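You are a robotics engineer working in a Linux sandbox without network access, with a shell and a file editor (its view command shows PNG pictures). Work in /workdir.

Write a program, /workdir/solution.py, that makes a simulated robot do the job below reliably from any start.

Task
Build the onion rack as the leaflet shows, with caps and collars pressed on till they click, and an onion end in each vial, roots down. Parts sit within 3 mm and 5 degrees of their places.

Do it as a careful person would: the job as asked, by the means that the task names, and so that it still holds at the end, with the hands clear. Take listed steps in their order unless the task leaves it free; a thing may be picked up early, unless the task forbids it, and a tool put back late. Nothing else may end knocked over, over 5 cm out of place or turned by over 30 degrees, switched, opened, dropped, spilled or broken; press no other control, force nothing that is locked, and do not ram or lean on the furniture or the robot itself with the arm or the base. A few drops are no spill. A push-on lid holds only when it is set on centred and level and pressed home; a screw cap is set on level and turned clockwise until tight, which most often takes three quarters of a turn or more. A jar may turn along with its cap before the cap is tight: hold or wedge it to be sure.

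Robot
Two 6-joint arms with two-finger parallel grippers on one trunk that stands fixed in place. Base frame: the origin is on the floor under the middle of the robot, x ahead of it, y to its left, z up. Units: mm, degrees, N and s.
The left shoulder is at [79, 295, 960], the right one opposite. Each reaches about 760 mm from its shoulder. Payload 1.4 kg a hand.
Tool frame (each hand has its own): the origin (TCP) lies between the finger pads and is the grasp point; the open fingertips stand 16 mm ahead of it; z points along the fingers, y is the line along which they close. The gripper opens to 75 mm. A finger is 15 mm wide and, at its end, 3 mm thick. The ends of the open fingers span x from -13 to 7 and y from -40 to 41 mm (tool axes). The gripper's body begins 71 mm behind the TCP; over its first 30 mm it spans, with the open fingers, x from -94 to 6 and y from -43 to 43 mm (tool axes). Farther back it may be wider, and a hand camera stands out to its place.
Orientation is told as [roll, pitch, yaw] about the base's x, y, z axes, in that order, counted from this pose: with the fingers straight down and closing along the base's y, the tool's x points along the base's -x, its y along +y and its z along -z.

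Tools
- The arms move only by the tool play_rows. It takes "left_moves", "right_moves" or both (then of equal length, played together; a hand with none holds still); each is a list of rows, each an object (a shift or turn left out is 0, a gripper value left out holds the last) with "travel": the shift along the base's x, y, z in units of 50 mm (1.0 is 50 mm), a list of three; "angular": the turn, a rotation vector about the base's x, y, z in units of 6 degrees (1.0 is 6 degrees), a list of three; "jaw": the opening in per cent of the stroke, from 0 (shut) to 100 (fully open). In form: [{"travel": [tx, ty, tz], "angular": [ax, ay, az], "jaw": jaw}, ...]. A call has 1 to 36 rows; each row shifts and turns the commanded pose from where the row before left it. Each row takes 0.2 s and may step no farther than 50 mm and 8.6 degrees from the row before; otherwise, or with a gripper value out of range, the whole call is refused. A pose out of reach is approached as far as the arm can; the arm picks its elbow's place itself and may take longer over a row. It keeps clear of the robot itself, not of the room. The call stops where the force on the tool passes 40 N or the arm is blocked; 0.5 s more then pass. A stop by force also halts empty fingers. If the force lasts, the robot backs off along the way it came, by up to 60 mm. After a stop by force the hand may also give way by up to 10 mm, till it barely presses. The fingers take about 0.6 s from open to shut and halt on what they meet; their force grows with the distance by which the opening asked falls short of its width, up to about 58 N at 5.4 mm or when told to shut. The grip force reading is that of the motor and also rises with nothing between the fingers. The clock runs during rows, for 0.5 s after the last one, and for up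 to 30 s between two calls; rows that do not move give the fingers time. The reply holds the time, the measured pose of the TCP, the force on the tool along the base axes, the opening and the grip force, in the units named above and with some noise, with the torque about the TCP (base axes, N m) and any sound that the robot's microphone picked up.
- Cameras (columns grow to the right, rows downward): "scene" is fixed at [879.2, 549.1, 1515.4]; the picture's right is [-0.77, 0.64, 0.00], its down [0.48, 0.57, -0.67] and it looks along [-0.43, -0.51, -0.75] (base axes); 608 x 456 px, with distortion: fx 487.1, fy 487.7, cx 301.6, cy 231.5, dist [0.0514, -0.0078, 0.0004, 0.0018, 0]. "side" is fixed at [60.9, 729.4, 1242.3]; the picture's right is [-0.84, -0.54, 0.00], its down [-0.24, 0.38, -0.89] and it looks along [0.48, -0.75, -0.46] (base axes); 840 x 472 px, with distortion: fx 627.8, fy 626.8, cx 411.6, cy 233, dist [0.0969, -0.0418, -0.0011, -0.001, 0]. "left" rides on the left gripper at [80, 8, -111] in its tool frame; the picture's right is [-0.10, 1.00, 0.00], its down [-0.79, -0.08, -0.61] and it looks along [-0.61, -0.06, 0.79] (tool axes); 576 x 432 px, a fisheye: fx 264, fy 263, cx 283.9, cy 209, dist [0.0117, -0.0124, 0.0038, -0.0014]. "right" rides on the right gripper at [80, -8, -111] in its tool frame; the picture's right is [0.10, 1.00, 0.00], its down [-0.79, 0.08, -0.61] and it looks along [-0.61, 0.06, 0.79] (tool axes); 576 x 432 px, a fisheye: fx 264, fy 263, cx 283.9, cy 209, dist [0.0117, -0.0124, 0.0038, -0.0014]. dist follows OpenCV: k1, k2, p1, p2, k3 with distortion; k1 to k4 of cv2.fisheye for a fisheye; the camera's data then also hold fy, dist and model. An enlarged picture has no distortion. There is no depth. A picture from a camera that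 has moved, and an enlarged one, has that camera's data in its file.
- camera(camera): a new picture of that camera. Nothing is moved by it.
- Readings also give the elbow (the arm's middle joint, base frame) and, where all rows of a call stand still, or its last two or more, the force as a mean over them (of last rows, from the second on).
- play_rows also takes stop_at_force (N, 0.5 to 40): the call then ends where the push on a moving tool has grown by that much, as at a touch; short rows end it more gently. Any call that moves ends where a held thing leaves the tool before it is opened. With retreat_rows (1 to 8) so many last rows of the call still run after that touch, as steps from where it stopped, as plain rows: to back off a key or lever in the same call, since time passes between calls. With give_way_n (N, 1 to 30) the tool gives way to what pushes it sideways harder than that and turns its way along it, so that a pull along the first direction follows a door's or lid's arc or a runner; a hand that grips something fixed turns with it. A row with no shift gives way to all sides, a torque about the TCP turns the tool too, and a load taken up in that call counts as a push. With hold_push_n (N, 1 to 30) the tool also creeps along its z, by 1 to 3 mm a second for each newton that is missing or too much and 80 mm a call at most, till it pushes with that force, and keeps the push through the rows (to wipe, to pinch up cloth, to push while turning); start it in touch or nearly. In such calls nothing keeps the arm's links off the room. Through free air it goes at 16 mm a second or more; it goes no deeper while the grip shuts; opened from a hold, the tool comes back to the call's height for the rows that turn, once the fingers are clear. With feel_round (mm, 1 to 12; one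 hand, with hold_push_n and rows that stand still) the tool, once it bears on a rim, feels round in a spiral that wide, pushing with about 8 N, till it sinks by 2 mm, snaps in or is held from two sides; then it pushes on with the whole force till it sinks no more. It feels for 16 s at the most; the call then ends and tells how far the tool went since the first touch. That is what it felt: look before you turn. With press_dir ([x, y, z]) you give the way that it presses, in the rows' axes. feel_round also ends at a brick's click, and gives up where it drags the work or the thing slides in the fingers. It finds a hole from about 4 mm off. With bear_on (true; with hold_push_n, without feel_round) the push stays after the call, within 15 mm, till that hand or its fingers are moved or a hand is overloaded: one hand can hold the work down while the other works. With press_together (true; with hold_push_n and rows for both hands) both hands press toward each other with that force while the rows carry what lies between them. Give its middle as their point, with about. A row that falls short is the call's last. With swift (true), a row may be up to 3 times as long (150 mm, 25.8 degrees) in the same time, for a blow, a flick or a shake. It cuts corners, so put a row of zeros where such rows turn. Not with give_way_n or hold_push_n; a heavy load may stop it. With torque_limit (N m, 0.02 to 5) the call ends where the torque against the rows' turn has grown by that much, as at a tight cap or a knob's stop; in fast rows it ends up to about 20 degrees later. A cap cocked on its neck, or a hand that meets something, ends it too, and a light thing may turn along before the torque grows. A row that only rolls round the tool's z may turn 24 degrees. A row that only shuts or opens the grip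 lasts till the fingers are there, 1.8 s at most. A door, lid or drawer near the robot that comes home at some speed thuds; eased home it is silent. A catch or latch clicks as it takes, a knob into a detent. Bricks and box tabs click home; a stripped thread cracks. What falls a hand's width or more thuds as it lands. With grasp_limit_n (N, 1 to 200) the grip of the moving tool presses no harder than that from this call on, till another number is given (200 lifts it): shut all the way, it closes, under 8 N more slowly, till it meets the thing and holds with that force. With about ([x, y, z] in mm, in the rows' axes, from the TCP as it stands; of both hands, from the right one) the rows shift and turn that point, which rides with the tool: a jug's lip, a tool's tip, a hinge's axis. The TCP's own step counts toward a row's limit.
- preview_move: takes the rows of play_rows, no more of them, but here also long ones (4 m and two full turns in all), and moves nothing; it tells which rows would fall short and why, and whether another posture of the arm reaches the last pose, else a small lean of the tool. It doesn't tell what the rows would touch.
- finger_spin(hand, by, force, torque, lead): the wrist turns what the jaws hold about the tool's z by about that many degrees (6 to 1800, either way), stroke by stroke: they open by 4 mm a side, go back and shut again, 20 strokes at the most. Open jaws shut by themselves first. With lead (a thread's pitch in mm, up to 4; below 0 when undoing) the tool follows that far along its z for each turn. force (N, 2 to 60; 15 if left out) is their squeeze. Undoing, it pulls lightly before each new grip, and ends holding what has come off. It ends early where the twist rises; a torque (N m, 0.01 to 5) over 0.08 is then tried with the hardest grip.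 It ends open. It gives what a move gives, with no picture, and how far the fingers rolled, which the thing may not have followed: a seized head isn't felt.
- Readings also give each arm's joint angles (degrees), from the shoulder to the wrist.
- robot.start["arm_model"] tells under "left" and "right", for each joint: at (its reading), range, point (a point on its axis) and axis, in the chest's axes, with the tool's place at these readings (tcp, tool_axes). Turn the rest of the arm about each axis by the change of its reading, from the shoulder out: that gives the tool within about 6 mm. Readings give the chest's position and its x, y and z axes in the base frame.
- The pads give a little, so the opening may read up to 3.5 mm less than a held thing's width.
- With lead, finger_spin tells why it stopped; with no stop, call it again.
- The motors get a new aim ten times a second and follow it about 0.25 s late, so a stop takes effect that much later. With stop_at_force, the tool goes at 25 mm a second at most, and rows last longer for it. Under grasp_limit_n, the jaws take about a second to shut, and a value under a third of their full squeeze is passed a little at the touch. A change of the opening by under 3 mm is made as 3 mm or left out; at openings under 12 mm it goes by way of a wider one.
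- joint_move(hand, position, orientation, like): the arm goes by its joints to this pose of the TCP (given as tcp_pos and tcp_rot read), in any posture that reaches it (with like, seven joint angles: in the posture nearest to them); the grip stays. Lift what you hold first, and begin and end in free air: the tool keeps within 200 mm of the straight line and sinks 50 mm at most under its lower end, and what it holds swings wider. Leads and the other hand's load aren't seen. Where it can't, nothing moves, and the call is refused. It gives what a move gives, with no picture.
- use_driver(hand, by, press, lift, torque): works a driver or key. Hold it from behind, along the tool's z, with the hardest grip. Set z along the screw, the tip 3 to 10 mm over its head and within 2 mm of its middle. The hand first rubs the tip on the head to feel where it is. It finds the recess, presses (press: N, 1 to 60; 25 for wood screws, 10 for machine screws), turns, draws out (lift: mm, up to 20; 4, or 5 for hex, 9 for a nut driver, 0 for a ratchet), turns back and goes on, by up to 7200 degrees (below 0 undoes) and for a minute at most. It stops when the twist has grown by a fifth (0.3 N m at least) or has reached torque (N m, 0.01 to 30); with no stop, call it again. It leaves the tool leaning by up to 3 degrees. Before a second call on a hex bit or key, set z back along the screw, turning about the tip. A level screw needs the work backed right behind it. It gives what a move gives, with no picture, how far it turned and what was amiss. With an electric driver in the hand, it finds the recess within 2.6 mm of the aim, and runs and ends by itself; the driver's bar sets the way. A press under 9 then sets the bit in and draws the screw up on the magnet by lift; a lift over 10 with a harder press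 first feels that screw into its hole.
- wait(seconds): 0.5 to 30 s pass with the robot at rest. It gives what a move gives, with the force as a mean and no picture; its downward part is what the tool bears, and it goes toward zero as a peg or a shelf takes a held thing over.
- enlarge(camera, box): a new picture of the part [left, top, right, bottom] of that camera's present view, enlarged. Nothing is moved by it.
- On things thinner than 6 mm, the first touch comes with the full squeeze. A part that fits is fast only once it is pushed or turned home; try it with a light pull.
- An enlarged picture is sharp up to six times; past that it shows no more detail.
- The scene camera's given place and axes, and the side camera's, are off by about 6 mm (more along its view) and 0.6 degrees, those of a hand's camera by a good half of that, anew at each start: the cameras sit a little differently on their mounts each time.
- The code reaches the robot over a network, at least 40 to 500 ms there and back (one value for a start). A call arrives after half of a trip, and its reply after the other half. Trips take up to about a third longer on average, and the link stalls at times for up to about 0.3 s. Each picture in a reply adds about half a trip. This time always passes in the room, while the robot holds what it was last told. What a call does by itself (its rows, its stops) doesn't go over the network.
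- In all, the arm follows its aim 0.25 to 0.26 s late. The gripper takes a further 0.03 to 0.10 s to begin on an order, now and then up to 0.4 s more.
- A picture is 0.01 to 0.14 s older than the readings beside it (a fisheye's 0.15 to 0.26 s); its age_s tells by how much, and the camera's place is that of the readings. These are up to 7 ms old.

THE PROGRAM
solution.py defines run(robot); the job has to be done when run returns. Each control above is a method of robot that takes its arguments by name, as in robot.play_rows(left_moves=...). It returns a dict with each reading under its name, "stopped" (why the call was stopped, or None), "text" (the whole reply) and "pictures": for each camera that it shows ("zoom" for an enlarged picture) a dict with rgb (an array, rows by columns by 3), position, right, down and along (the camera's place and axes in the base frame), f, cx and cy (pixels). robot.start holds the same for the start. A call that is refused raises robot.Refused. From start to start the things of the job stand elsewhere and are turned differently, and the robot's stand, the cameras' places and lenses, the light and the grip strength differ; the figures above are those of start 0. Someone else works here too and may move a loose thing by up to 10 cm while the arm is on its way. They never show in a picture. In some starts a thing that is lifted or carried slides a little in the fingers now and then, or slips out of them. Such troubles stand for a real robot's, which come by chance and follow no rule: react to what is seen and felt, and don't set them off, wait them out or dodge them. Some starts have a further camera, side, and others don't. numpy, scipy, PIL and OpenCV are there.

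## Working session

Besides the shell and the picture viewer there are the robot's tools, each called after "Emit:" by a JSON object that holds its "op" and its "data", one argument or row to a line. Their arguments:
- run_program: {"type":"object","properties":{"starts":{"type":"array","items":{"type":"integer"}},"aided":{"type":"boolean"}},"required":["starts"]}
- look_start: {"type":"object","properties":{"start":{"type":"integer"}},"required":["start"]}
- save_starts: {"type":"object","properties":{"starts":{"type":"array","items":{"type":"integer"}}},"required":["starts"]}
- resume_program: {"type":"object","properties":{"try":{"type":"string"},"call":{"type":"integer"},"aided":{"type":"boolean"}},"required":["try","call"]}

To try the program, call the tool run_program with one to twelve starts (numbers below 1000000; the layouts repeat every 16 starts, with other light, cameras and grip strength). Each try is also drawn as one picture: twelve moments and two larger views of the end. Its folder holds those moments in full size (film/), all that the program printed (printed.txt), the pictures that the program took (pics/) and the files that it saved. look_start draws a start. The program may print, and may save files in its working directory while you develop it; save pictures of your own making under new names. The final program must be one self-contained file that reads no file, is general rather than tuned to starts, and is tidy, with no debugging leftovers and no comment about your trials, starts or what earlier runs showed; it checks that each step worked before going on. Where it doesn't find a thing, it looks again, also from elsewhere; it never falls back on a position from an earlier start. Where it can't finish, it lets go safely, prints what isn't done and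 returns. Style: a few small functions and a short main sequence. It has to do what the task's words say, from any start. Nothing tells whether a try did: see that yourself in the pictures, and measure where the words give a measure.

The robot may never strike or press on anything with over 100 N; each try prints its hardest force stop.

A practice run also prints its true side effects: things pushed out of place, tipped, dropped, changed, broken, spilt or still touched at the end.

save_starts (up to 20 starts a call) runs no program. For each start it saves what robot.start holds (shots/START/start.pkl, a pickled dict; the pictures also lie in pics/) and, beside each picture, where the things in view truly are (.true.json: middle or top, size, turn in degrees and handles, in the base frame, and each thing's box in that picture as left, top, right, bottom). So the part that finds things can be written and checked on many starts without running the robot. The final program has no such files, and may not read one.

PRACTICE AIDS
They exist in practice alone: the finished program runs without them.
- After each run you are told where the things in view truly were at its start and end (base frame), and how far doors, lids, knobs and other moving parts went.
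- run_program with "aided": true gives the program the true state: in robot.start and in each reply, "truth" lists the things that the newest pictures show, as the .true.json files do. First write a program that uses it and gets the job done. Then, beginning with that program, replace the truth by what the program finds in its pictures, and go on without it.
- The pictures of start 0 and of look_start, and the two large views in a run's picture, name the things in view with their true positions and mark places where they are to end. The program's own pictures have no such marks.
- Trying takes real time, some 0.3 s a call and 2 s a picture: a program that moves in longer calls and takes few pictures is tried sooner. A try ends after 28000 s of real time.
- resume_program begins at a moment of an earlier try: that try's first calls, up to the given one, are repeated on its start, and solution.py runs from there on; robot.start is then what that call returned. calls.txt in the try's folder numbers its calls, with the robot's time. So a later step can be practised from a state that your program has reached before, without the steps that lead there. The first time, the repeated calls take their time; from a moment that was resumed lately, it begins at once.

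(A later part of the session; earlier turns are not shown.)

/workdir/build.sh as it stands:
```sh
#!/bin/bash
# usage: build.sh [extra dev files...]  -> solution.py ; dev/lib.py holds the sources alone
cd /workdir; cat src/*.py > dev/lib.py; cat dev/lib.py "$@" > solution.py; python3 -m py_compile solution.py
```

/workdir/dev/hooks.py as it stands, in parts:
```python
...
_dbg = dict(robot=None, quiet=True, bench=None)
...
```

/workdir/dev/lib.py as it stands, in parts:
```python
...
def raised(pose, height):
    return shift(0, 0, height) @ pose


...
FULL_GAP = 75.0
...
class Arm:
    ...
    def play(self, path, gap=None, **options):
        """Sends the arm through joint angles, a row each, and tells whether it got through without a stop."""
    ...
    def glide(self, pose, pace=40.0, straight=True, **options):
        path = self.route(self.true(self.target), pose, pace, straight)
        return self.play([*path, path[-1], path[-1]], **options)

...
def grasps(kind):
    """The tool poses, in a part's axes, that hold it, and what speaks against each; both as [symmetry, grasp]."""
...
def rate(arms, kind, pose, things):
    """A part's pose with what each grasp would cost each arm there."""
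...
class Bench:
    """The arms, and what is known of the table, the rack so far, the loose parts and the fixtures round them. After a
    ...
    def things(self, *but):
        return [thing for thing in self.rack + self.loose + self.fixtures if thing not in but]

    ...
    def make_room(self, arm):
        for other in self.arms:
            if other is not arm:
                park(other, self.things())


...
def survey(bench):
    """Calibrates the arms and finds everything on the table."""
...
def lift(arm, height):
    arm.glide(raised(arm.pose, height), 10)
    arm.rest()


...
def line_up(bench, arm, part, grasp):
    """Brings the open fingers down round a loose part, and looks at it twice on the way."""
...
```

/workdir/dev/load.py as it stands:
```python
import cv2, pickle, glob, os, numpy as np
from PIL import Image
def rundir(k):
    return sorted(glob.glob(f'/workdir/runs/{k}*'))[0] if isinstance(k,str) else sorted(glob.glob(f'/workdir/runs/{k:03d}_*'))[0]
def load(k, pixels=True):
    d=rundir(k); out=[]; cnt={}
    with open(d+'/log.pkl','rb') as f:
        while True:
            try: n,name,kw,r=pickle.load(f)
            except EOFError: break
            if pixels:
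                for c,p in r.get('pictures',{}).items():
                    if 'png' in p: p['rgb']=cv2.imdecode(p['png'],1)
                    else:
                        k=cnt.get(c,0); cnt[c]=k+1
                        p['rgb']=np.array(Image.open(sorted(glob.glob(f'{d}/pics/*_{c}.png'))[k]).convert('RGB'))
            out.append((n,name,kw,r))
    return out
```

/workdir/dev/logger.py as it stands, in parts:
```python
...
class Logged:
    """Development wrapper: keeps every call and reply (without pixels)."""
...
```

```bash
cd /workdir && cat dev/logger.py dev/hooks.py && cat dev/t35.py && cat dev/summ.py && ls runs | tail -20
```

```text
import cv2, pickle as _pk, time as _tm
class Logged:
    """Development wrapper: keeps every call and reply (without pixels)."""
    def __init__(s, robot):
        s._r = robot; s.start = robot.start; s.Refused = robot.Refused; s.n = 0
        s._f = open('log.pkl', 'wb'); s._put('start', {}, robot.start)
    def _put(s, name, kw, r):
        r = dict(r); r['pictures'] = {c: {**{k: v for k, v in p.items() if k != 'rgb'}, 'png': cv2.imencode('.png', p['rgb'])[1]} for c, p in r.get('pictures', {}).items()}
        _pk.dump((s.n, name, kw, r), s._f); s._f.flush()
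    def note(s, **kw):
        _pk.dump((s.n, 'note', kw, {}), s._f); s._f.flush()
    def __getattr__(s, name):
        def call(**kw):
            s.n += 1
            r = getattr(s._r, name)(**kw); s._put(name, kw, r); return r
        return call


# ---- development hooks
import time as _time
np.set_printoptions(precision=1, suppress=True, linewidth=200)
KINDS = {'slate base': 'base', 'square post': 'post', 'vial rail': 'rail', 'growing vial': 'vial', 'green onion end': 'onion', 'post cap': 'cap', 'vial collar': 'collar'}
_dbg = dict(robot=None, quiet=True, bench=None)


def say(*a):
    _dbg['robot'].note(what='say', text=' '.join(str(x) for x in a))


def _wrap(name):
    def deco(g):
        f = globals()[name]
        globals()[name] = lambda *a, **k: g(f, *a, **k)
    return deco


@_wrap('refit')
def _(f, view, things, others, pivot, spread, reach, turns=(0,), least=0.0):
    before = [(t.kind, t.pose, t.solids) for t in things]
    share = f(view, things, others, pivot, spread, reach, turns, least)
    move = things[0].pose @ inv(before[0][1])
    _dbg['robot'].note(what='align', pose=view.pose, things=before, others=[(t.kind, t.pose, t.solids) for t in others],
                       pivot=pivot, spread=spread, reach=reach, move=move, share=share, pic=view.number, tool=view.tool, gap=view.gap)
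    _dbg['last'] = share, gap_between(pivot, move @ pivot)
    return share


_view = Arm.view
def _numbered(self, picture):
    view = _view(self, picture); view.number = self.robot.n; view.tool = view.pose @ inv(self.mount); view.gap = self.gap
    return view
Arm.view = _numbered


def _true(arm, kind, near):
    T = [t for t in arm.reply.get('truth', []) if KINDS.get(t['name']) == kind]
    B = [t for t in arm.reply.get('truth', []) if t['name'] == 'slate base']
    if B: _dbg['B'] = B[0]
    if not T or 'B' not in _dbg or not _dbg['bench'].rack: return None
    base = _dbg['bench'].rack[0].pose
    B = shift(*_dbg['B']['centre'][:2], 740) @ turn('z', _dbg['B']['yaw'])
    if B[:3, 0] @ base[:3, 0] < 0: B = B @ turn('z', 180)
    W = base @ inv(B)
    t = min(T, key=lambda t: norm(carry(W, [t['centre']])[0] - near))
    d = carry(W, [t['centre']])[0] - near
    return (d, t['tilt']) if norm(d) < 150 else None


@_wrap('calibrate')
def _(f, arm, base):
    base, views = f(arm, base)
    _dbg['robot'].note(what='cal', side=arm.side, zero=arm.zero, flex=arm.flex, mount=arm.mount, foot=arm.foot, base=base, offset=arm.offset)
    say('CAL', arm.side, 'zero', arm.zero, 'offset', gap_between(np.eye(4), arm.offset), 'foot', gap_between(arm.shoulder, arm.foot), 'shares', np.round(_dbg.pop('bases', []), 2).tolist())
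    return base, views


@_wrap('fit_base')
def _(f, *a):
    r = f(*a); _dbg.setdefault('bases', []).append(r[0]); return r


@_wrap('take_stock')
def _(f, bench, views):
    t0 = _time.process_time(); f(bench, views)
    _dbg['robot'].note(what='stock', views=[(v.number, v.pose, v.tool, v.gap) for v in views], things=[(t.kind, t.pose, t.solids) for t in bench.things()], table=(bench.table.pose, bench.table.solids), rack=len(bench.rack))
    say('STOCK %.0fs' % (_time.process_time() - t0), 'base', bench.rack[0].middle, np.round(_dbg.pop('bases', []), 2).tolist(), 'rack', len(bench.rack), *['%s%s' % (t.kind, t.middle.astype(int)[:2].tolist()) for t in bench.loose])


@_wrap('plan')
def _(f, bench, kind):
    t0 = _time.process_time(); part, m, final = f(bench, kind)
    pitch = lambda p: -np.degrees(np.arctan2(p[2, 0], -p[2, 2]))
    say('PLAN', kind, m.arm.side, 'final' if final else 'relay', part.middle.astype(int), '->', m.goal[:3, 3].astype(int), 'cost %.1f pitch %.0f>%.0f' % (m.cost, pitch(part.pose @ m.grasp), pitch(m.goal @ m.grasp)),
        'hold', m.grasp[:3, 3], 't=%.0f cpu %.0f' % (m.arm.reply['clock'], _time.process_time() - t0))
    return part, m, final


@_wrap('pick')
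def _(f, bench, arm, part, grasp):
    before = part.middle; f(bench, arm, part, grasp)
    say('  picked: moved', part.middle - before, 'share %.2f' % _dbg['last'][0], 'gap', arm.gap, 'load', gap_between(inv(grasp), arm.load.pose)[:3], 'true', _true(arm, part.kind, arm.held.middle))


@_wrap('look_at_load')
def _(f, arm, view, others):
    before = arm.load.pose; r = f(arm, view, others); _dbg['load'] = _dbg['last'][0], gap_between(before, arm.load.pose); return r


@_wrap('sight')
def _(f, bench, arm, goal, reach):
    try:
        return f(bench, arm, goal, reach)
    finally:
        say('  sight load %.2f' % _dbg['load'][0], _dbg['load'][1], 'rack %.2f' % _dbg['last'][0], _dbg['last'][1][:3], 'tilt %.0f' % tilt_of(arm.held.pose), 'true', _true(arm, arm.load.kind, arm.held.middle))


def _traced(name):
    @_wrap(name)
    def _(f, arm, goal, *a):
        r = f(arm, goal, *a)
        say('  ', name, r, 'h %.1f' % height_over(arm, goal), gap_between(goal, arm.held.pose), 'F', arm.reply[arm.side + '_ft_force'], 'gap', arm.gap, 'clicks', arm.clicks,
            'true', _true(arm, arm.load.kind, Thing(arm.load.kind, goal).middle))
        return r


for _n in ('enter', 'sink', 'press'):
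    _traced(_n)


@_wrap('check_seat')
def _(f, bench, arm, part):
    n = arm.robot.n
    try:
        f(bench, arm, part)
    finally:
        say('  CHECK', part.kind, '%.2f' % _dbg['last'][0], _dbg['last'][1], 'true', _true(arm, part.kind, part.middle), 'calls', arm.robot.n - n, 'ok' if part in bench.rack else 'REJECTED')


@_wrap('set_down')
def _(f, bench, arm, goal):
    f(bench, arm, goal); part = bench.loose[-1]; say('  set down', part.kind, 'load %.2f' % _dbg['load'][0], _dbg['load'][1], 'true', _true(arm, part.kind, part.middle))


_init = Trouble.__init__
def _trouble(self, text):
    _init(self, text)
    if text != 'out of sight': say('TROUBLE', text)
Trouble.__init__ = _trouble

_Bench = Bench.__init__
def _bench(self, robot):
    _Bench(self, robot); _dbg['bench'] = self
Bench.__init__ = _bench


@_wrap('run')
def _(f, robot):
    _dbg['robot'] = Logged(robot); f(_dbg['robot'])
"""all onion picks: gap after closing, after lifting, lateral error"""
import sys,re,numpy as np
from load import load
for key in sys.argv[1:]:
    L=[l for l in load(key,False)]; o=[]; C=[l for l in L if l[1]=='play_rows']
    for i,(n,name,kw,r) in enumerate(C):
        if kw.get('grasp_limit_n',60)<10:
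            s='left' if 'left_moves' in kw else 'right'; tcp=np.array(r[s+'_tcp_pos'])
            def near(r):
                T=[t for t in r.get('truth',[]) if 'onion' in t['name']]; return np.array(min(T,key=lambda t:np.linalg.norm(t['centre']-tcp))['centre'])
            a,b=near(C[i-1][3]),near(r)
            o.append('%d%s g%.1f/%.1f/%.1f f%.1f mv%s'%(n,'c' if a[2]>752 else 't',r[s+'_finger_gap'],C[i+1][3][s+'_finger_gap'],C[i+2][3][s+'_finger_gap'],r[s+'_grip_force'],(b-a).astype(int).tolist()[1:]))
    print(key[-2:],' | '.join(o))
"""summ.py RUN [-all]: one line per move; only the moves that needed a retry unless -all"""
import sys,re,glob,pickle,os
def says(d):
    out=[]
    with open(d+'/log.pkl','rb') as f:
        while True:
            try: n,name,kw,r=pickle.load(f)
            except Exception: break
            if name=='note' and kw.get('what')=='say': out.append((n,kw['text']))
            elif name=='play_rows' and (r['stopped'] or 'short by' in r['text']): out.append((n,'STOP '+str(r['stopped'] or 'short')[:60]))
    return out
def cached(d):
    c=d+'/says.pkl'
    if not os.path.exists(c): pickle.dump(says(d),open(c,'wb'))
    return pickle.load(open(c,'rb'))
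def true(t):
    m=re.search(r'true \(array\(\[(.*?)\]\), (\d+)',t)
    return '(%s;%s)'%(','.join('%.0f'%float(x) for x in m.group(1).split(',')),m.group(2)) if m else '()'
if __name__=='__main__':
  for d in sorted(glob.glob('/workdir/runs/%s*'%sys.argv[1])):
    print('==',d[-7:]); lines=[]
    for n,t in cached(d):
        w=t.split()
        if w[0]=='PLAN': lines.append('%d %s %s%s p%s'%(n,w[1],w[2][0],'' if w[3]=='final' else '*',re.search(r'pitch (\S+)',t).group(1)))
        elif not lines: continue
        elif w[0]=='picked:': lines[-1]+=' pk%s g%s'%(re.search(r'share 0?(\S+)',t).group(1),re.search(r'gap (\d+)',t).group(1))
        elif w[0]=='sight': last=' s%s/%s%s'%(w[2].lstrip('0'),re.search(r'rack 0?(\S+)',t).group(1),true(t)); lines[-1]=re.sub(r' s\S+$','',lines[-1])+last
        elif w[0] in('enter','sink','press'):
            if w[1]=='False': lines[-1]+=' %s!%s'%(w[0][0].upper(),w[3])
            else: lines[-1]+=' '+w[0][0].upper()
        elif w[0]=='CHECK': lines[-1]+=' %s%s'%('ok' if t.endswith('calls 1 ok') else '!'+w[-1],w[2].lstrip('0'))
        elif w[0]=='set': lines[-1]+=' down'+true(t)
        elif w[0] in('TROUBLE','STOP'): lines[-1]+=' !%d:%s'%(n,'_'.join(w[1:])[:34])
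    for l in lines:
        if '!' in l or '-all' in sys.argv: print(l[:260])
016_start18
016_start19
016_start20
017_start32
017_start33
017_start34
017_start35
017_start36
017_start37
017_start38
017_start39
018_start37
019_start40
019_start41
019_start42
019_start43
019_start44
019_start45
019_start46
019_start47
```

```bash
cd /workdir && cat > dev/exp_onion.py <<'EOF'


def run(robot):
    robot = _dbg['robot'] = Logged(robot)
    bench = Bench(robot)
    survey(bench)
    for k in range(2):
        parts = [p for p in bench.loose if p.kind == 'onion']
        opts = []
        for part in parts:
            st = rate(bench.arms, 'onion', part.pose, bench.things(part))
            for arm, c in st.costs.items():
                opts.append((c.min(), part, arm, grasps('onion')[0].reshape(-1, 4, 4)[c.argmin()]))
        _, part, arm, grasp = min(opts, key=lambda o: o[0])
        bench.make_room(arm)
        arm.jaw = 100 * 28 / FULL_GAP
        line_up(bench, arm, part, grasp)
        def show(tag):
            print(tag, arm.gap, arm.reply[arm.side + '_grip_force'], end=' | ')
        for limit, gap in (200, 9.8), (200, 9.3), (8, 0), (8, 9), (6, 9):
            t = arm.reply['clock']
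            arm.play([arm.target] * 4, gap=gap, grasp_limit_n=limit); show('L%s G%s t%.1f' % (limit, gap, arm.reply['clock'] - t))
            arm.play([arm.target] * 4); show('then')
            print()
            arm.play([arm.target] * 3, gap=28, grasp_limit_n=200)
        arm.play([arm.target] * 4, gap=10.4, grasp_limit_n=200); show('G10.4')
        arm.play([arm.target] * 4, gap=9.6); show('G9.6')
        arm.play([arm.target] * 4, gap=9.0); show('G9.0')
        print()
        lift(arm, 30); show('lifted')
        if k == 1:
            arm.play([arm.target] * 6, gap=0); show('hard')
        arm.glide(raised(arm.pose, -28), 10)
        arm.play([arm.target] * 3, gap=28)
        lift(arm, 40)
        print()
        bench.loose.remove(part); bench.fixtures.append(part)
EOF
./build.sh dev/logger.py dev/hooks.py dev/exp_onion.py
```

```text
(no output)
```

Emit:
{"op": "run_program", "data": {
  "starts": [40,43],
  "aided": true
}}

```text
start 40: the program ran to its end; ended at 221 s after 101 calls; force stops 0; side effects: none; picture: runs/020_start40/film.png
truly, at the start (base frame, mm): slate base middle [515.0, -61.0, 754.0], turned -89.0 degrees; square post middle [428.0, 24.0, 780.0], turned -13.0 degrees; square post middle [401.0, 107.0, 780.0], turned -15.0 degrees; vial rail middle [617.0, -97.0, 758.0], turned -91.0 degrees; growing vial middle [351.0, 302.0, 784.0], turned 76.0 degrees; green onion end middle [581.0, -302.0, 759.0], turned -89.0 degrees; growing vial middle [339.0, 146.0, 784.0], turned -111.0 degrees; green onion end middle [581.0, -342.0, 759.0], turned -89.0 degrees; growing vial middle [555.0, 262.0, 784.0], turned 97.0 degrees; green onion end middle [581.0, -382.0, 759.0], turned -89.0 degrees; growing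 vial middle [438.0, 207.0, 784.0], turned 148.0 degrees; green onion end middle [582.0, -422.0, 759.0], turned -89.0 degrees; post cap middle [531.0, 169.0, 749.0], turned -61.0 degrees; post cap middle [592.0, 107.0, 749.0], turned 100.0 degrees; vial collar middle [428.0, -108.0, 749.0], turned 73.0 degrees; vial collar middle [423.0, -204.0, 749.0], turned 104.0 degrees
truly, at the end (base frame, mm): slate base middle [515.0, -61.0, 754.0], turned -89.0 degrees; square post middle [428.0, 24.0, 780.0], turned -13.0 degrees; square post middle [401.0, 107.0, 780.0], turned -15.0 degrees; vial rail middle [617.0, -97.0, 758.0], turned -91.0 degrees; growing vial middle [351.0, 302.0, 784.0], turned 76.0 degrees; green onion end middle [581.0, -301.0, 759.0], turned -89.0 degrees; growing vial middle [339.0, 146.0, 784.0], turned -111.0 degrees; green onion end middle [582.0, -342.0, 759.0], turned -90.0 degrees; growing vial middle [555.0, 262.0, 784.0], turned 97.0 degrees; green onion end middle [581.0, -382.0, 759.0], turned -90.0 degrees; growing vial middle [438.0, 207.0, 784.0], turned 148.0 degrees; green onion end middle [582.0, -422.0, 759.0], turned -90.0 degrees; post cap middle [531.0, 169.0, 749.0], turned -61.0 degrees; post cap middle [592.0, 107.0, 749.0], turned 100.0 degrees; vial collar middle [428.0, -108.0, 749.0], turned 73.0 degrees; vial collar middle [423.0, -204.0, 749.0], turned 104.0 degrees
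L200 G9.8 t1.8 10.2 7.0 | then 10.2 7.7 | 
L200 G9.3 t1.9 10.2 9.2 | then 10.2 9.2 | 
L8 G0 t2.9 9.9 26.0 | then 9.9 26.2 | 
L8 G9 t3.2 10.2 6.8 | then 10.2 6.4 | 
L6 G9 t2.7 10.2 8.8 | then 10.2 8.4 | 
G10.4 10.5 1.8 | G9.6 9.5 52.2 | G9.0 10.2 9.1 | 
lifted 10.2 8.9 | 
L200 G9.8 t1.9 9.5 50.6 | then 9.5 50.9 | 
L200 G9.3 t1.9 10.5 6.1 | then 10.5 5.8 | 
L8 G0 t2.9 9.9 25.5 | then 9.9 24.8 | 
L8 G9 t2.5 9.9 26.7 | then 9.9 27.1 | 
L6 G9 t3.2 10.2 6.4 | then 10.2 6.7 | 
G10.4 10.5 1.8 | G9.6 10.5 4.2 | G9.0 10.2 9.7 | 
lifted 10.2 9.4 | hard 9.5 54.0 |

start 43: the program ran to its end; ended at 196 s after 101 calls; force stops 0; side effects: none; picture: runs/020_start43/film.png
truly, at the start (base frame, mm): slate base middle [396.0, 55.0, 754.0], turned 108.0 degrees; square post middle [552.0, 11.0, 780.0], turned 16.0 degrees; square post middle [610.0, 357.0, 780.0], turned 147.0 degrees; vial rail middle [617.0, -30.0, 758.0], turned -90.0 degrees; growing vial middle [328.0, 341.0, 784.0], turned 146.0 degrees; green onion end middle [477.0, -223.0, 759.0], turned -100.0 degrees; growing vial middle [406.0, 276.0, 784.0], turned -113.0 degrees; green onion end middle [470.0, -263.0, 759.0], turned -100.0 degrees; growing vial middle [484.0, 363.0, 784.0], turned -64.0 degrees; green onion end middle [464.0, -302.0, 759.0], turned -100.0 degrees; growing vial middle [531.0, 220.0, 784.0], turned -88.0 degrees; green onion end middle [457.0, -341.0, 759.0], turned -100.0 degrees; post cap middle [604.0, 251.0, 749.0], turned -119.0 degrees; post cap middle [537.0, 164.0, 749.0], turned 100.0 degrees; vial collar middle [340.0, -289.0, 749.0], turned -154.0 degrees; vial collar middle [431.0, -456.0, 749.0], turned 166.0 degrees
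truly, at the end (base frame, mm): slate base middle [396.0, 55.0, 754.0], turned 108.0 degrees; square post middle [552.0, 11.0, 780.0], turned 16.0 degrees; square post middle [610.0, 357.0, 780.0], turned 147.0 degrees; vial rail middle [617.0, -30.0, 758.0], turned -90.0 degrees; growing vial middle [328.0, 341.0, 784.0], turned 146.0 degrees; green onion end middle [477.0, -223.0, 759.0], turned -100.0 degrees; growing vial middle [406.0, 276.0, 784.0], turned -113.0 degrees; green onion end middle [470.0, -263.0, 759.0], turned -100.0 degrees; growing vial middle [484.0, 363.0, 784.0], turned -64.0 degrees; green onion end middle [463.0, -305.0, 759.0], turned -100.0 degrees; growing vial middle [531.0, 220.0, 784.0], turned -88.0 degrees; green onion end middle [457.0, -342.0, 759.0], turned -100.0 degrees; post cap middle [604.0, 251.0, 749.0], turned -119.0 degrees; post cap middle [537.0, 164.0, 749.0], turned 100.0 degrees; vial collar middle [340.0, -289.0, 749.0], turned -154.0 degrees; vial collar middle [431.0, -456.0, 749.0], turned 166.0 degrees
L200 G9.8 t1.8 9.6 52.9 | then 9.6 53.6 | 
L200 G9.3 t1.7 9.6 55.3 | then 9.6 55.9 | 
L8 G0 t2.6 10.3 7.0 | then 10.3 6.6 | 
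L8 G9 t2.4 10.1 8.9 | then 10.1 8.7 | 
L6 G9 t2.5 10.1 9.9 | then 10.1 10.2 | 
G10.4 10.6 1.9 | G9.6 9.6 54.7 | G9.0 10.1 9.3 | 
lifted 10.1 9.6 | 
L200 G9.8 t1.9 9.6 52.9 | then 9.6 53.1 | 
L200 G9.3 t1.7 9.8 28.6 | then 9.8 28.9 | 
L8 G0 t2.7 9.8 27.8 | then 9.8 27.5 | 
L8 G9 t2.5 9.8 27.8 | then 9.8 27.8 | 
L6 G9 t3.2 10.3 6.2 | then 10.3 6.7 | 
G10.4 10.6 1.5 | G9.6 9.6 53.6 | G9.0 10.1 9.7 | 
lifted 10.1 9.2 | hard 9.6 56.2 |
```

```bash
cd /workdir && python3 - <<'EOF'
s=open('dev/exp_onion.py').read()
a=s.index("        for limit, gap in (200, 9.8)"); b=s.index("        lift(arm, 30); show('lifted')")
s=s[:a]+'''        for limit, gap in (200, 9.0), (200, 8.6), (200, 8.2), (6, 9), (12, 8.6), (2, 0):
            print('L%s G%s' % (limit, gap), end=': ')
            for rep in range(3):
                arm.play([arm.target] * 4, gap=gap, grasp_limit_n=limit); show('')
                arm.play([arm.target] * 2, gap=28 - rep, grasp_limit_n=200)
            print()
        arm.play([arm.target] * 4, gap=8.6, grasp_limit_n=200); show('G8.6')
'''+s[b:]
s=s.replace("""        if k == 1:
            arm.play([arm.target] * 6, gap=0); show('hard')
""","""        lift(arm, 30); show('lifted'); lift(arm, -30); show('lowered')
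""")
open('dev/exp_onion.py','w').write(s)
EOF
./build.sh dev/logger.py dev/hooks.py dev/exp_onion.py
```

```text
(no output)
```

Emit:
{"op": "run_program", "data": {
  "starts": [41,44,46],
  "aided": true
}}

```text
start 41: the program ran to its end; ended at 290 s after 143 calls; force stops 0; side effects: none; picture: runs/021_start41/film.png
truly, at the start (base frame, mm): slate base middle [410.0, 12.0, 754.0], turned -89.0 degrees; square post middle [782.0, 214.0, 780.0], turned 64.0 degrees; square post middle [545.0, 228.0, 780.0], turned -36.0 degrees; vial rail middle [565.0, 34.0, 758.0], turned -87.0 degrees; growing vial middle [287.0, 384.0, 784.0], turned -91.0 degrees; green onion end middle [459.0, -205.0, 759.0], turned -72.0 degrees; growing vial middle [301.0, 250.0, 784.0], turned 63.0 degrees; green onion end middle [472.0, -243.0, 759.0], turned -72.0 degrees; growing vial middle [437.0, 373.0, 784.0], turned -23.0 degrees; green onion end middle [484.0, -281.0, 759.0], turned -72.0 degrees; growing vial middle [415.0, 297.0, 784.0], turned -151.0 degrees; green onion end middle [497.0, -319.0, 759.0], turned -72.0 degrees; post cap middle [496.0, 178.0, 749.0], turned -68.0 degrees; post cap middle [638.0, 257.0, 749.0], turned -152.0 degrees; vial collar middle [528.0, -408.0, 749.0], turned 177.0 degrees; vial collar middle [312.0, 81.0, 749.0], turned -81.0 degrees
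truly, at the end (base frame, mm): slate base middle [410.0, 12.0, 754.0], turned -89.0 degrees; square post middle [782.0, 214.0, 780.0], turned 64.0 degrees; square post middle [545.0, 228.0, 780.0], turned -36.0 degrees; vial rail middle [565.0, 34.0, 758.0], turned -87.0 degrees; growing vial middle [287.0, 384.0, 784.0], turned -91.0 degrees; green onion end middle [459.0, -205.0, 759.0], turned -72.0 degrees; growing vial middle [301.0, 250.0, 784.0], turned 63.0 degrees; green onion end middle [471.0, -241.0, 759.0], turned -71.0 degrees; growing vial middle [437.0, 373.0, 784.0], turned -23.0 degrees; green onion end middle [484.0, -279.0, 759.0], turned -72.0 degrees; growing vial middle [415.0, 297.0, 784.0], turned -151.0 degrees; green onion end middle [496.0, -316.0, 759.0], turned -72.0 degrees; post cap middle [496.0, 178.0, 749.0], turned -68.0 degrees; post cap middle [638.0, 257.0, 749.0], turned -152.0 degrees; vial collar middle [528.0, -408.0, 749.0], turned 177.0 degrees; vial collar middle [312.0, 81.0, 749.0], turned -81.0 degrees
L200 G9.0:  10.1 11.3 |  10.1 11.2 |  10.1 11.2 | 
L200 G8.6:  10.1 11.0 |  10.1 10.9 |  10.1 11.0 | 
L200 G8.2:  9.8 32.6 |  10.1 15.4 |  10.1 16.8 | 
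L6 G9:  9.8 29.1 |  10.1 7.7 |  10.1 20.4 | 
L12 G8.6:  9.8 29.6 |  9.8 30.4 |  10.1 15.2 | 
L2 G0:  9.8 22.6 |  10.5 3.4 |  10.5 7.0 | 
G8.6 9.8 31.8 | lifted 9.8 32.0 | lifted 9.8 31.8 | lowered 9.8 31.2 | 
L200 G9.0:  9.8 30.0 |  9.8 30.6 |  9.8 30.2 | 
L200 G8.6:  9.8 30.0 |  9.8 30.2 |  9.8 30.4 | 
L200 G8.2:  10.1 15.6 |  9.8 33.2 |  10.1 15.3 | 
L6 G9:  9.8 28.4 |  10.1 7.7 |  9.8 20.7 | 
L12 G8.6:  9.8 20.4 |  9.8 28.9 |  9.8 25.3 | 
L2 G0:  10.5 4.9 |  10.1 6.7 |  10.1 19.7 | 
G8.6 10.1 13.2 | lifted 10.1 13.5 | lifted 10.1 13.4 | lowered 10.1 13.3 |

start 44: the program ran to its end; ended at 272 s after 142 calls; force stops 0; side effects: none; picture: runs/021_start44/film.png
truly, at the start (base frame, mm): slate base middle [506.0, -56.0, 754.0], turned -88.0 degrees; square post middle [418.0, -6.0, 780.0], turned 107.0 degrees; square post middle [502.0, 235.0, 780.0], turned -7.0 degrees; vial rail middle [622.0, -103.0, 758.0], turned -87.0 degrees; growing vial middle [350.0, 284.0, 784.0], turned -72.0 degrees; green onion end middle [454.0, -295.0, 759.0], turned -69.0 degrees; growing vial middle [387.0, 176.0, 784.0], turned -87.0 degrees; green onion end middle [469.0, -332.0, 759.0], turned -69.0 degrees; growing vial middle [472.0, 294.0, 784.0], turned -67.0 degrees; green onion end middle [484.0, -370.0, 759.0], turned -69.0 degrees; growing vial middle [495.0, 167.0, 784.0], turned 152.0 degrees; green onion end middle [498.0, -407.0, 759.0], turned -69.0 degrees; post cap middle [558.0, 135.0, 749.0], turned 157.0 degrees; post cap middle [634.0, 118.0, 749.0], turned -161.0 degrees; vial collar middle [346.0, -30.0, 749.0], turned -88.0 degrees; vial collar middle [654.0, -374.0, 749.0], turned 135.0 degrees
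truly, at the end (base frame, mm): slate base middle [506.0, -56.0, 754.0], turned -88.0 degrees; square post middle [418.0, -6.0, 780.0], turned 107.0 degrees; square post middle [502.0, 235.0, 780.0], turned -7.0 degrees; vial rail middle [622.0, -103.0, 758.0], turned -87.0 degrees; growing vial middle [350.0, 284.0, 784.0], turned -72.0 degrees; green onion end middle [453.0, -294.0, 759.0], turned -69.0 degrees; growing vial middle [387.0, 176.0, 784.0], turned -87.0 degrees; green onion end middle [467.0, -330.0, 759.0], turned -70.0 degrees; growing vial middle [472.0, 294.0, 784.0], turned -67.0 degrees; green onion end middle [483.0, -367.0, 759.0], turned -69.0 degrees; growing vial middle [495.0, 167.0, 784.0], turned 152.0 degrees; green onion end middle [497.0, -404.0, 759.0], turned -69.0 degrees; post cap middle [558.0, 135.0, 749.0], turned 157.0 degrees; post cap middle [634.0, 118.0, 749.0], turned -161.0 degrees; vial collar middle [346.0, -30.0, 749.0], turned -88.0 degrees; vial collar middle [654.0, -374.0, 749.0], turned 135.0 degrees
L200 G9.0:  9.9 11.3 |  9.9 11.4 |  9.9 11.8 | 
L200 G8.6:  9.9 11.9 |  9.9 12.2 |  9.9 12.0 | 
L200 G8.2:  9.8 32.8 |  9.6 34.5 |  9.6 34.9 | 
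L6 G9:  10.2 6.1 |  10.1 9.4 |  9.8 21.0 | 
L12 G8.6:  9.8 28.9 |  9.9 14.9 |  10.2 8.8 | 
L2 G0:  9.8 20.5 |  10.2 7.3 |  9.9 20.0 | 
G8.6 10.1 14.2 | lifted 10.1 13.4 | lifted 10.1 14.2 | lowered 10.1 13.8 | 
L200 G9.0:  9.9 11.1 |  9.9 11.8 |  9.9 11.4 | 
L200 G8.6:  9.9 12.3 |  9.9 11.7 |  9.9 11.8 | 
L200 G8.2:  9.8 32.5 |  9.6 34.4 |  9.6 35.3 | 
L6 G9:  10.2 6.1 |  9.8 26.2 |  10.2 7.3 | 
L12 G8.6:  9.9 19.4 |  9.9 13.8 |  10.1 10.5 | 
L2 G0:  10.6 3.0 |  10.2 6.1 |  10.2 6.2 | 
G8.6 9.8 30.0 | lifted 9.8 30.7 | lifted 9.8 30.3 | lowered 9.8 29.8 |

start 46: the program ran to its end; ended at 260 s after 145 calls; force stops 0; side effects: none; picture: runs/021_start46/film.png
truly, at the start (base frame, mm): slate base middle [462.0, -95.0, 754.0], turned 95.0 degrees; square post middle [527.0, 219.0, 780.0], turned -2.0 degrees; square post middle [368.0, 40.0, 780.0], turned 171.0 degrees; vial rail middle [638.0, -103.0, 758.0], turned -89.0 degrees; growing vial middle [356.0, 309.0, 784.0], turned 100.0 degrees; green onion end middle [524.0, -336.0, 759.0], turned -124.0 degrees; growing vial middle [335.0, 125.0, 784.0], turned -64.0 degrees; green onion end middle [502.0, -370.0, 759.0], turned -124.0 degrees; growing vial middle [385.0, 247.0, 784.0], turned -82.0 degrees; green onion end middle [479.0, -403.0, 759.0], turned -124.0 degrees; growing vial middle [497.0, 124.0, 784.0], turned -168.0 degrees; green onion end middle [457.0, -436.0, 759.0], turned -124.0 degrees; post cap middle [544.0, 115.0, 749.0], turned 90.0 degrees; post cap middle [635.0, 148.0, 749.0], turned 133.0 degrees; vial collar middle [349.0, -241.0, 749.0], turned 19.0 degrees; vial collar middle [325.0, -486.0, 749.0], turned 158.0 degrees
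truly, at the end (base frame, mm): slate base middle [462.0, -95.0, 754.0], turned 95.0 degrees; square post middle [527.0, 219.0, 780.0], turned -2.0 degrees; square post middle [368.0, 40.0, 780.0], turned 171.0 degrees; vial rail middle [638.0, -103.0, 758.0], turned -89.0 degrees; growing vial middle [356.0, 309.0, 784.0], turned 100.0 degrees; green onion end middle [527.0, -332.0, 759.0], turned -124.0 degrees; growing vial middle [335.0, 125.0, 784.0], turned -64.0 degrees; green onion end middle [505.0, -366.0, 759.0], turned -124.0 degrees; growing vial middle [385.0, 247.0, 784.0], turned -82.0 degrees; green onion end middle [483.0, -396.0, 759.0], turned -124.0 degrees; growing vial middle [497.0, 124.0, 784.0], turned -168.0 degrees; green onion end middle [460.0, -432.0, 759.0], turned -123.0 degrees; post cap middle [544.0, 115.0, 749.0], turned 90.0 degrees; post cap middle [635.0, 148.0, 749.0], turned 133.0 degrees; vial collar middle [349.0, -241.0, 749.0], turned 19.0 degrees; vial collar middle [325.0, -486.0, 749.0], turned 158.0 degrees
L200 G9.0:  10.4 6.1 |  10.4 8.9 |  10.4 10.1 | 
L200 G8.6:  10.4 10.2 |  10.4 9.9 |  10.4 10.0 | 
L200 G8.2:  10.4 9.6 |  10.4 9.9 |  10.4 9.6 | 
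L6 G9:  10.0 27.1 |  10.4 6.9 |  10.4 6.6 | 
L12 G8.6:  10.4 11.8 |  10.0 26.6 |  10.4 11.0 | 
L2 G0:  10.0 20.0 |  10.4 2.6 |  10.4 5.9 | 
G8.6 10.4 8.9 | lifted 10.4 9.0 | lifted 10.4 8.1 | lowered 10.4 8.5 | 
L200 G9.0:  10.4 8.7 |  10.4 10.2 |  10.4 9.8 | 
L200 G8.6:  10.4 10.5 |  10.4 10.4 |  10.4 9.9 | 
L200 G8.2:  10.4 9.9 |  10.4 9.7 |  10.4 9.5 | 
L6 G9:  10.0 19.3 |  10.0 28.2 |  10.4 7.4 | 
L12 G8.6:  10.0 19.2 |  10.0 27.5 |  10.0 14.7 | 
L2 G0:  10.0 20.7 |  10.4 6.0 |  10.0 18.1 | 
G8.6 10.4 12.1 | lifted 10.4 12.5 | lifted 10.4 12.0 | lowered 10.4 11.5 |
```

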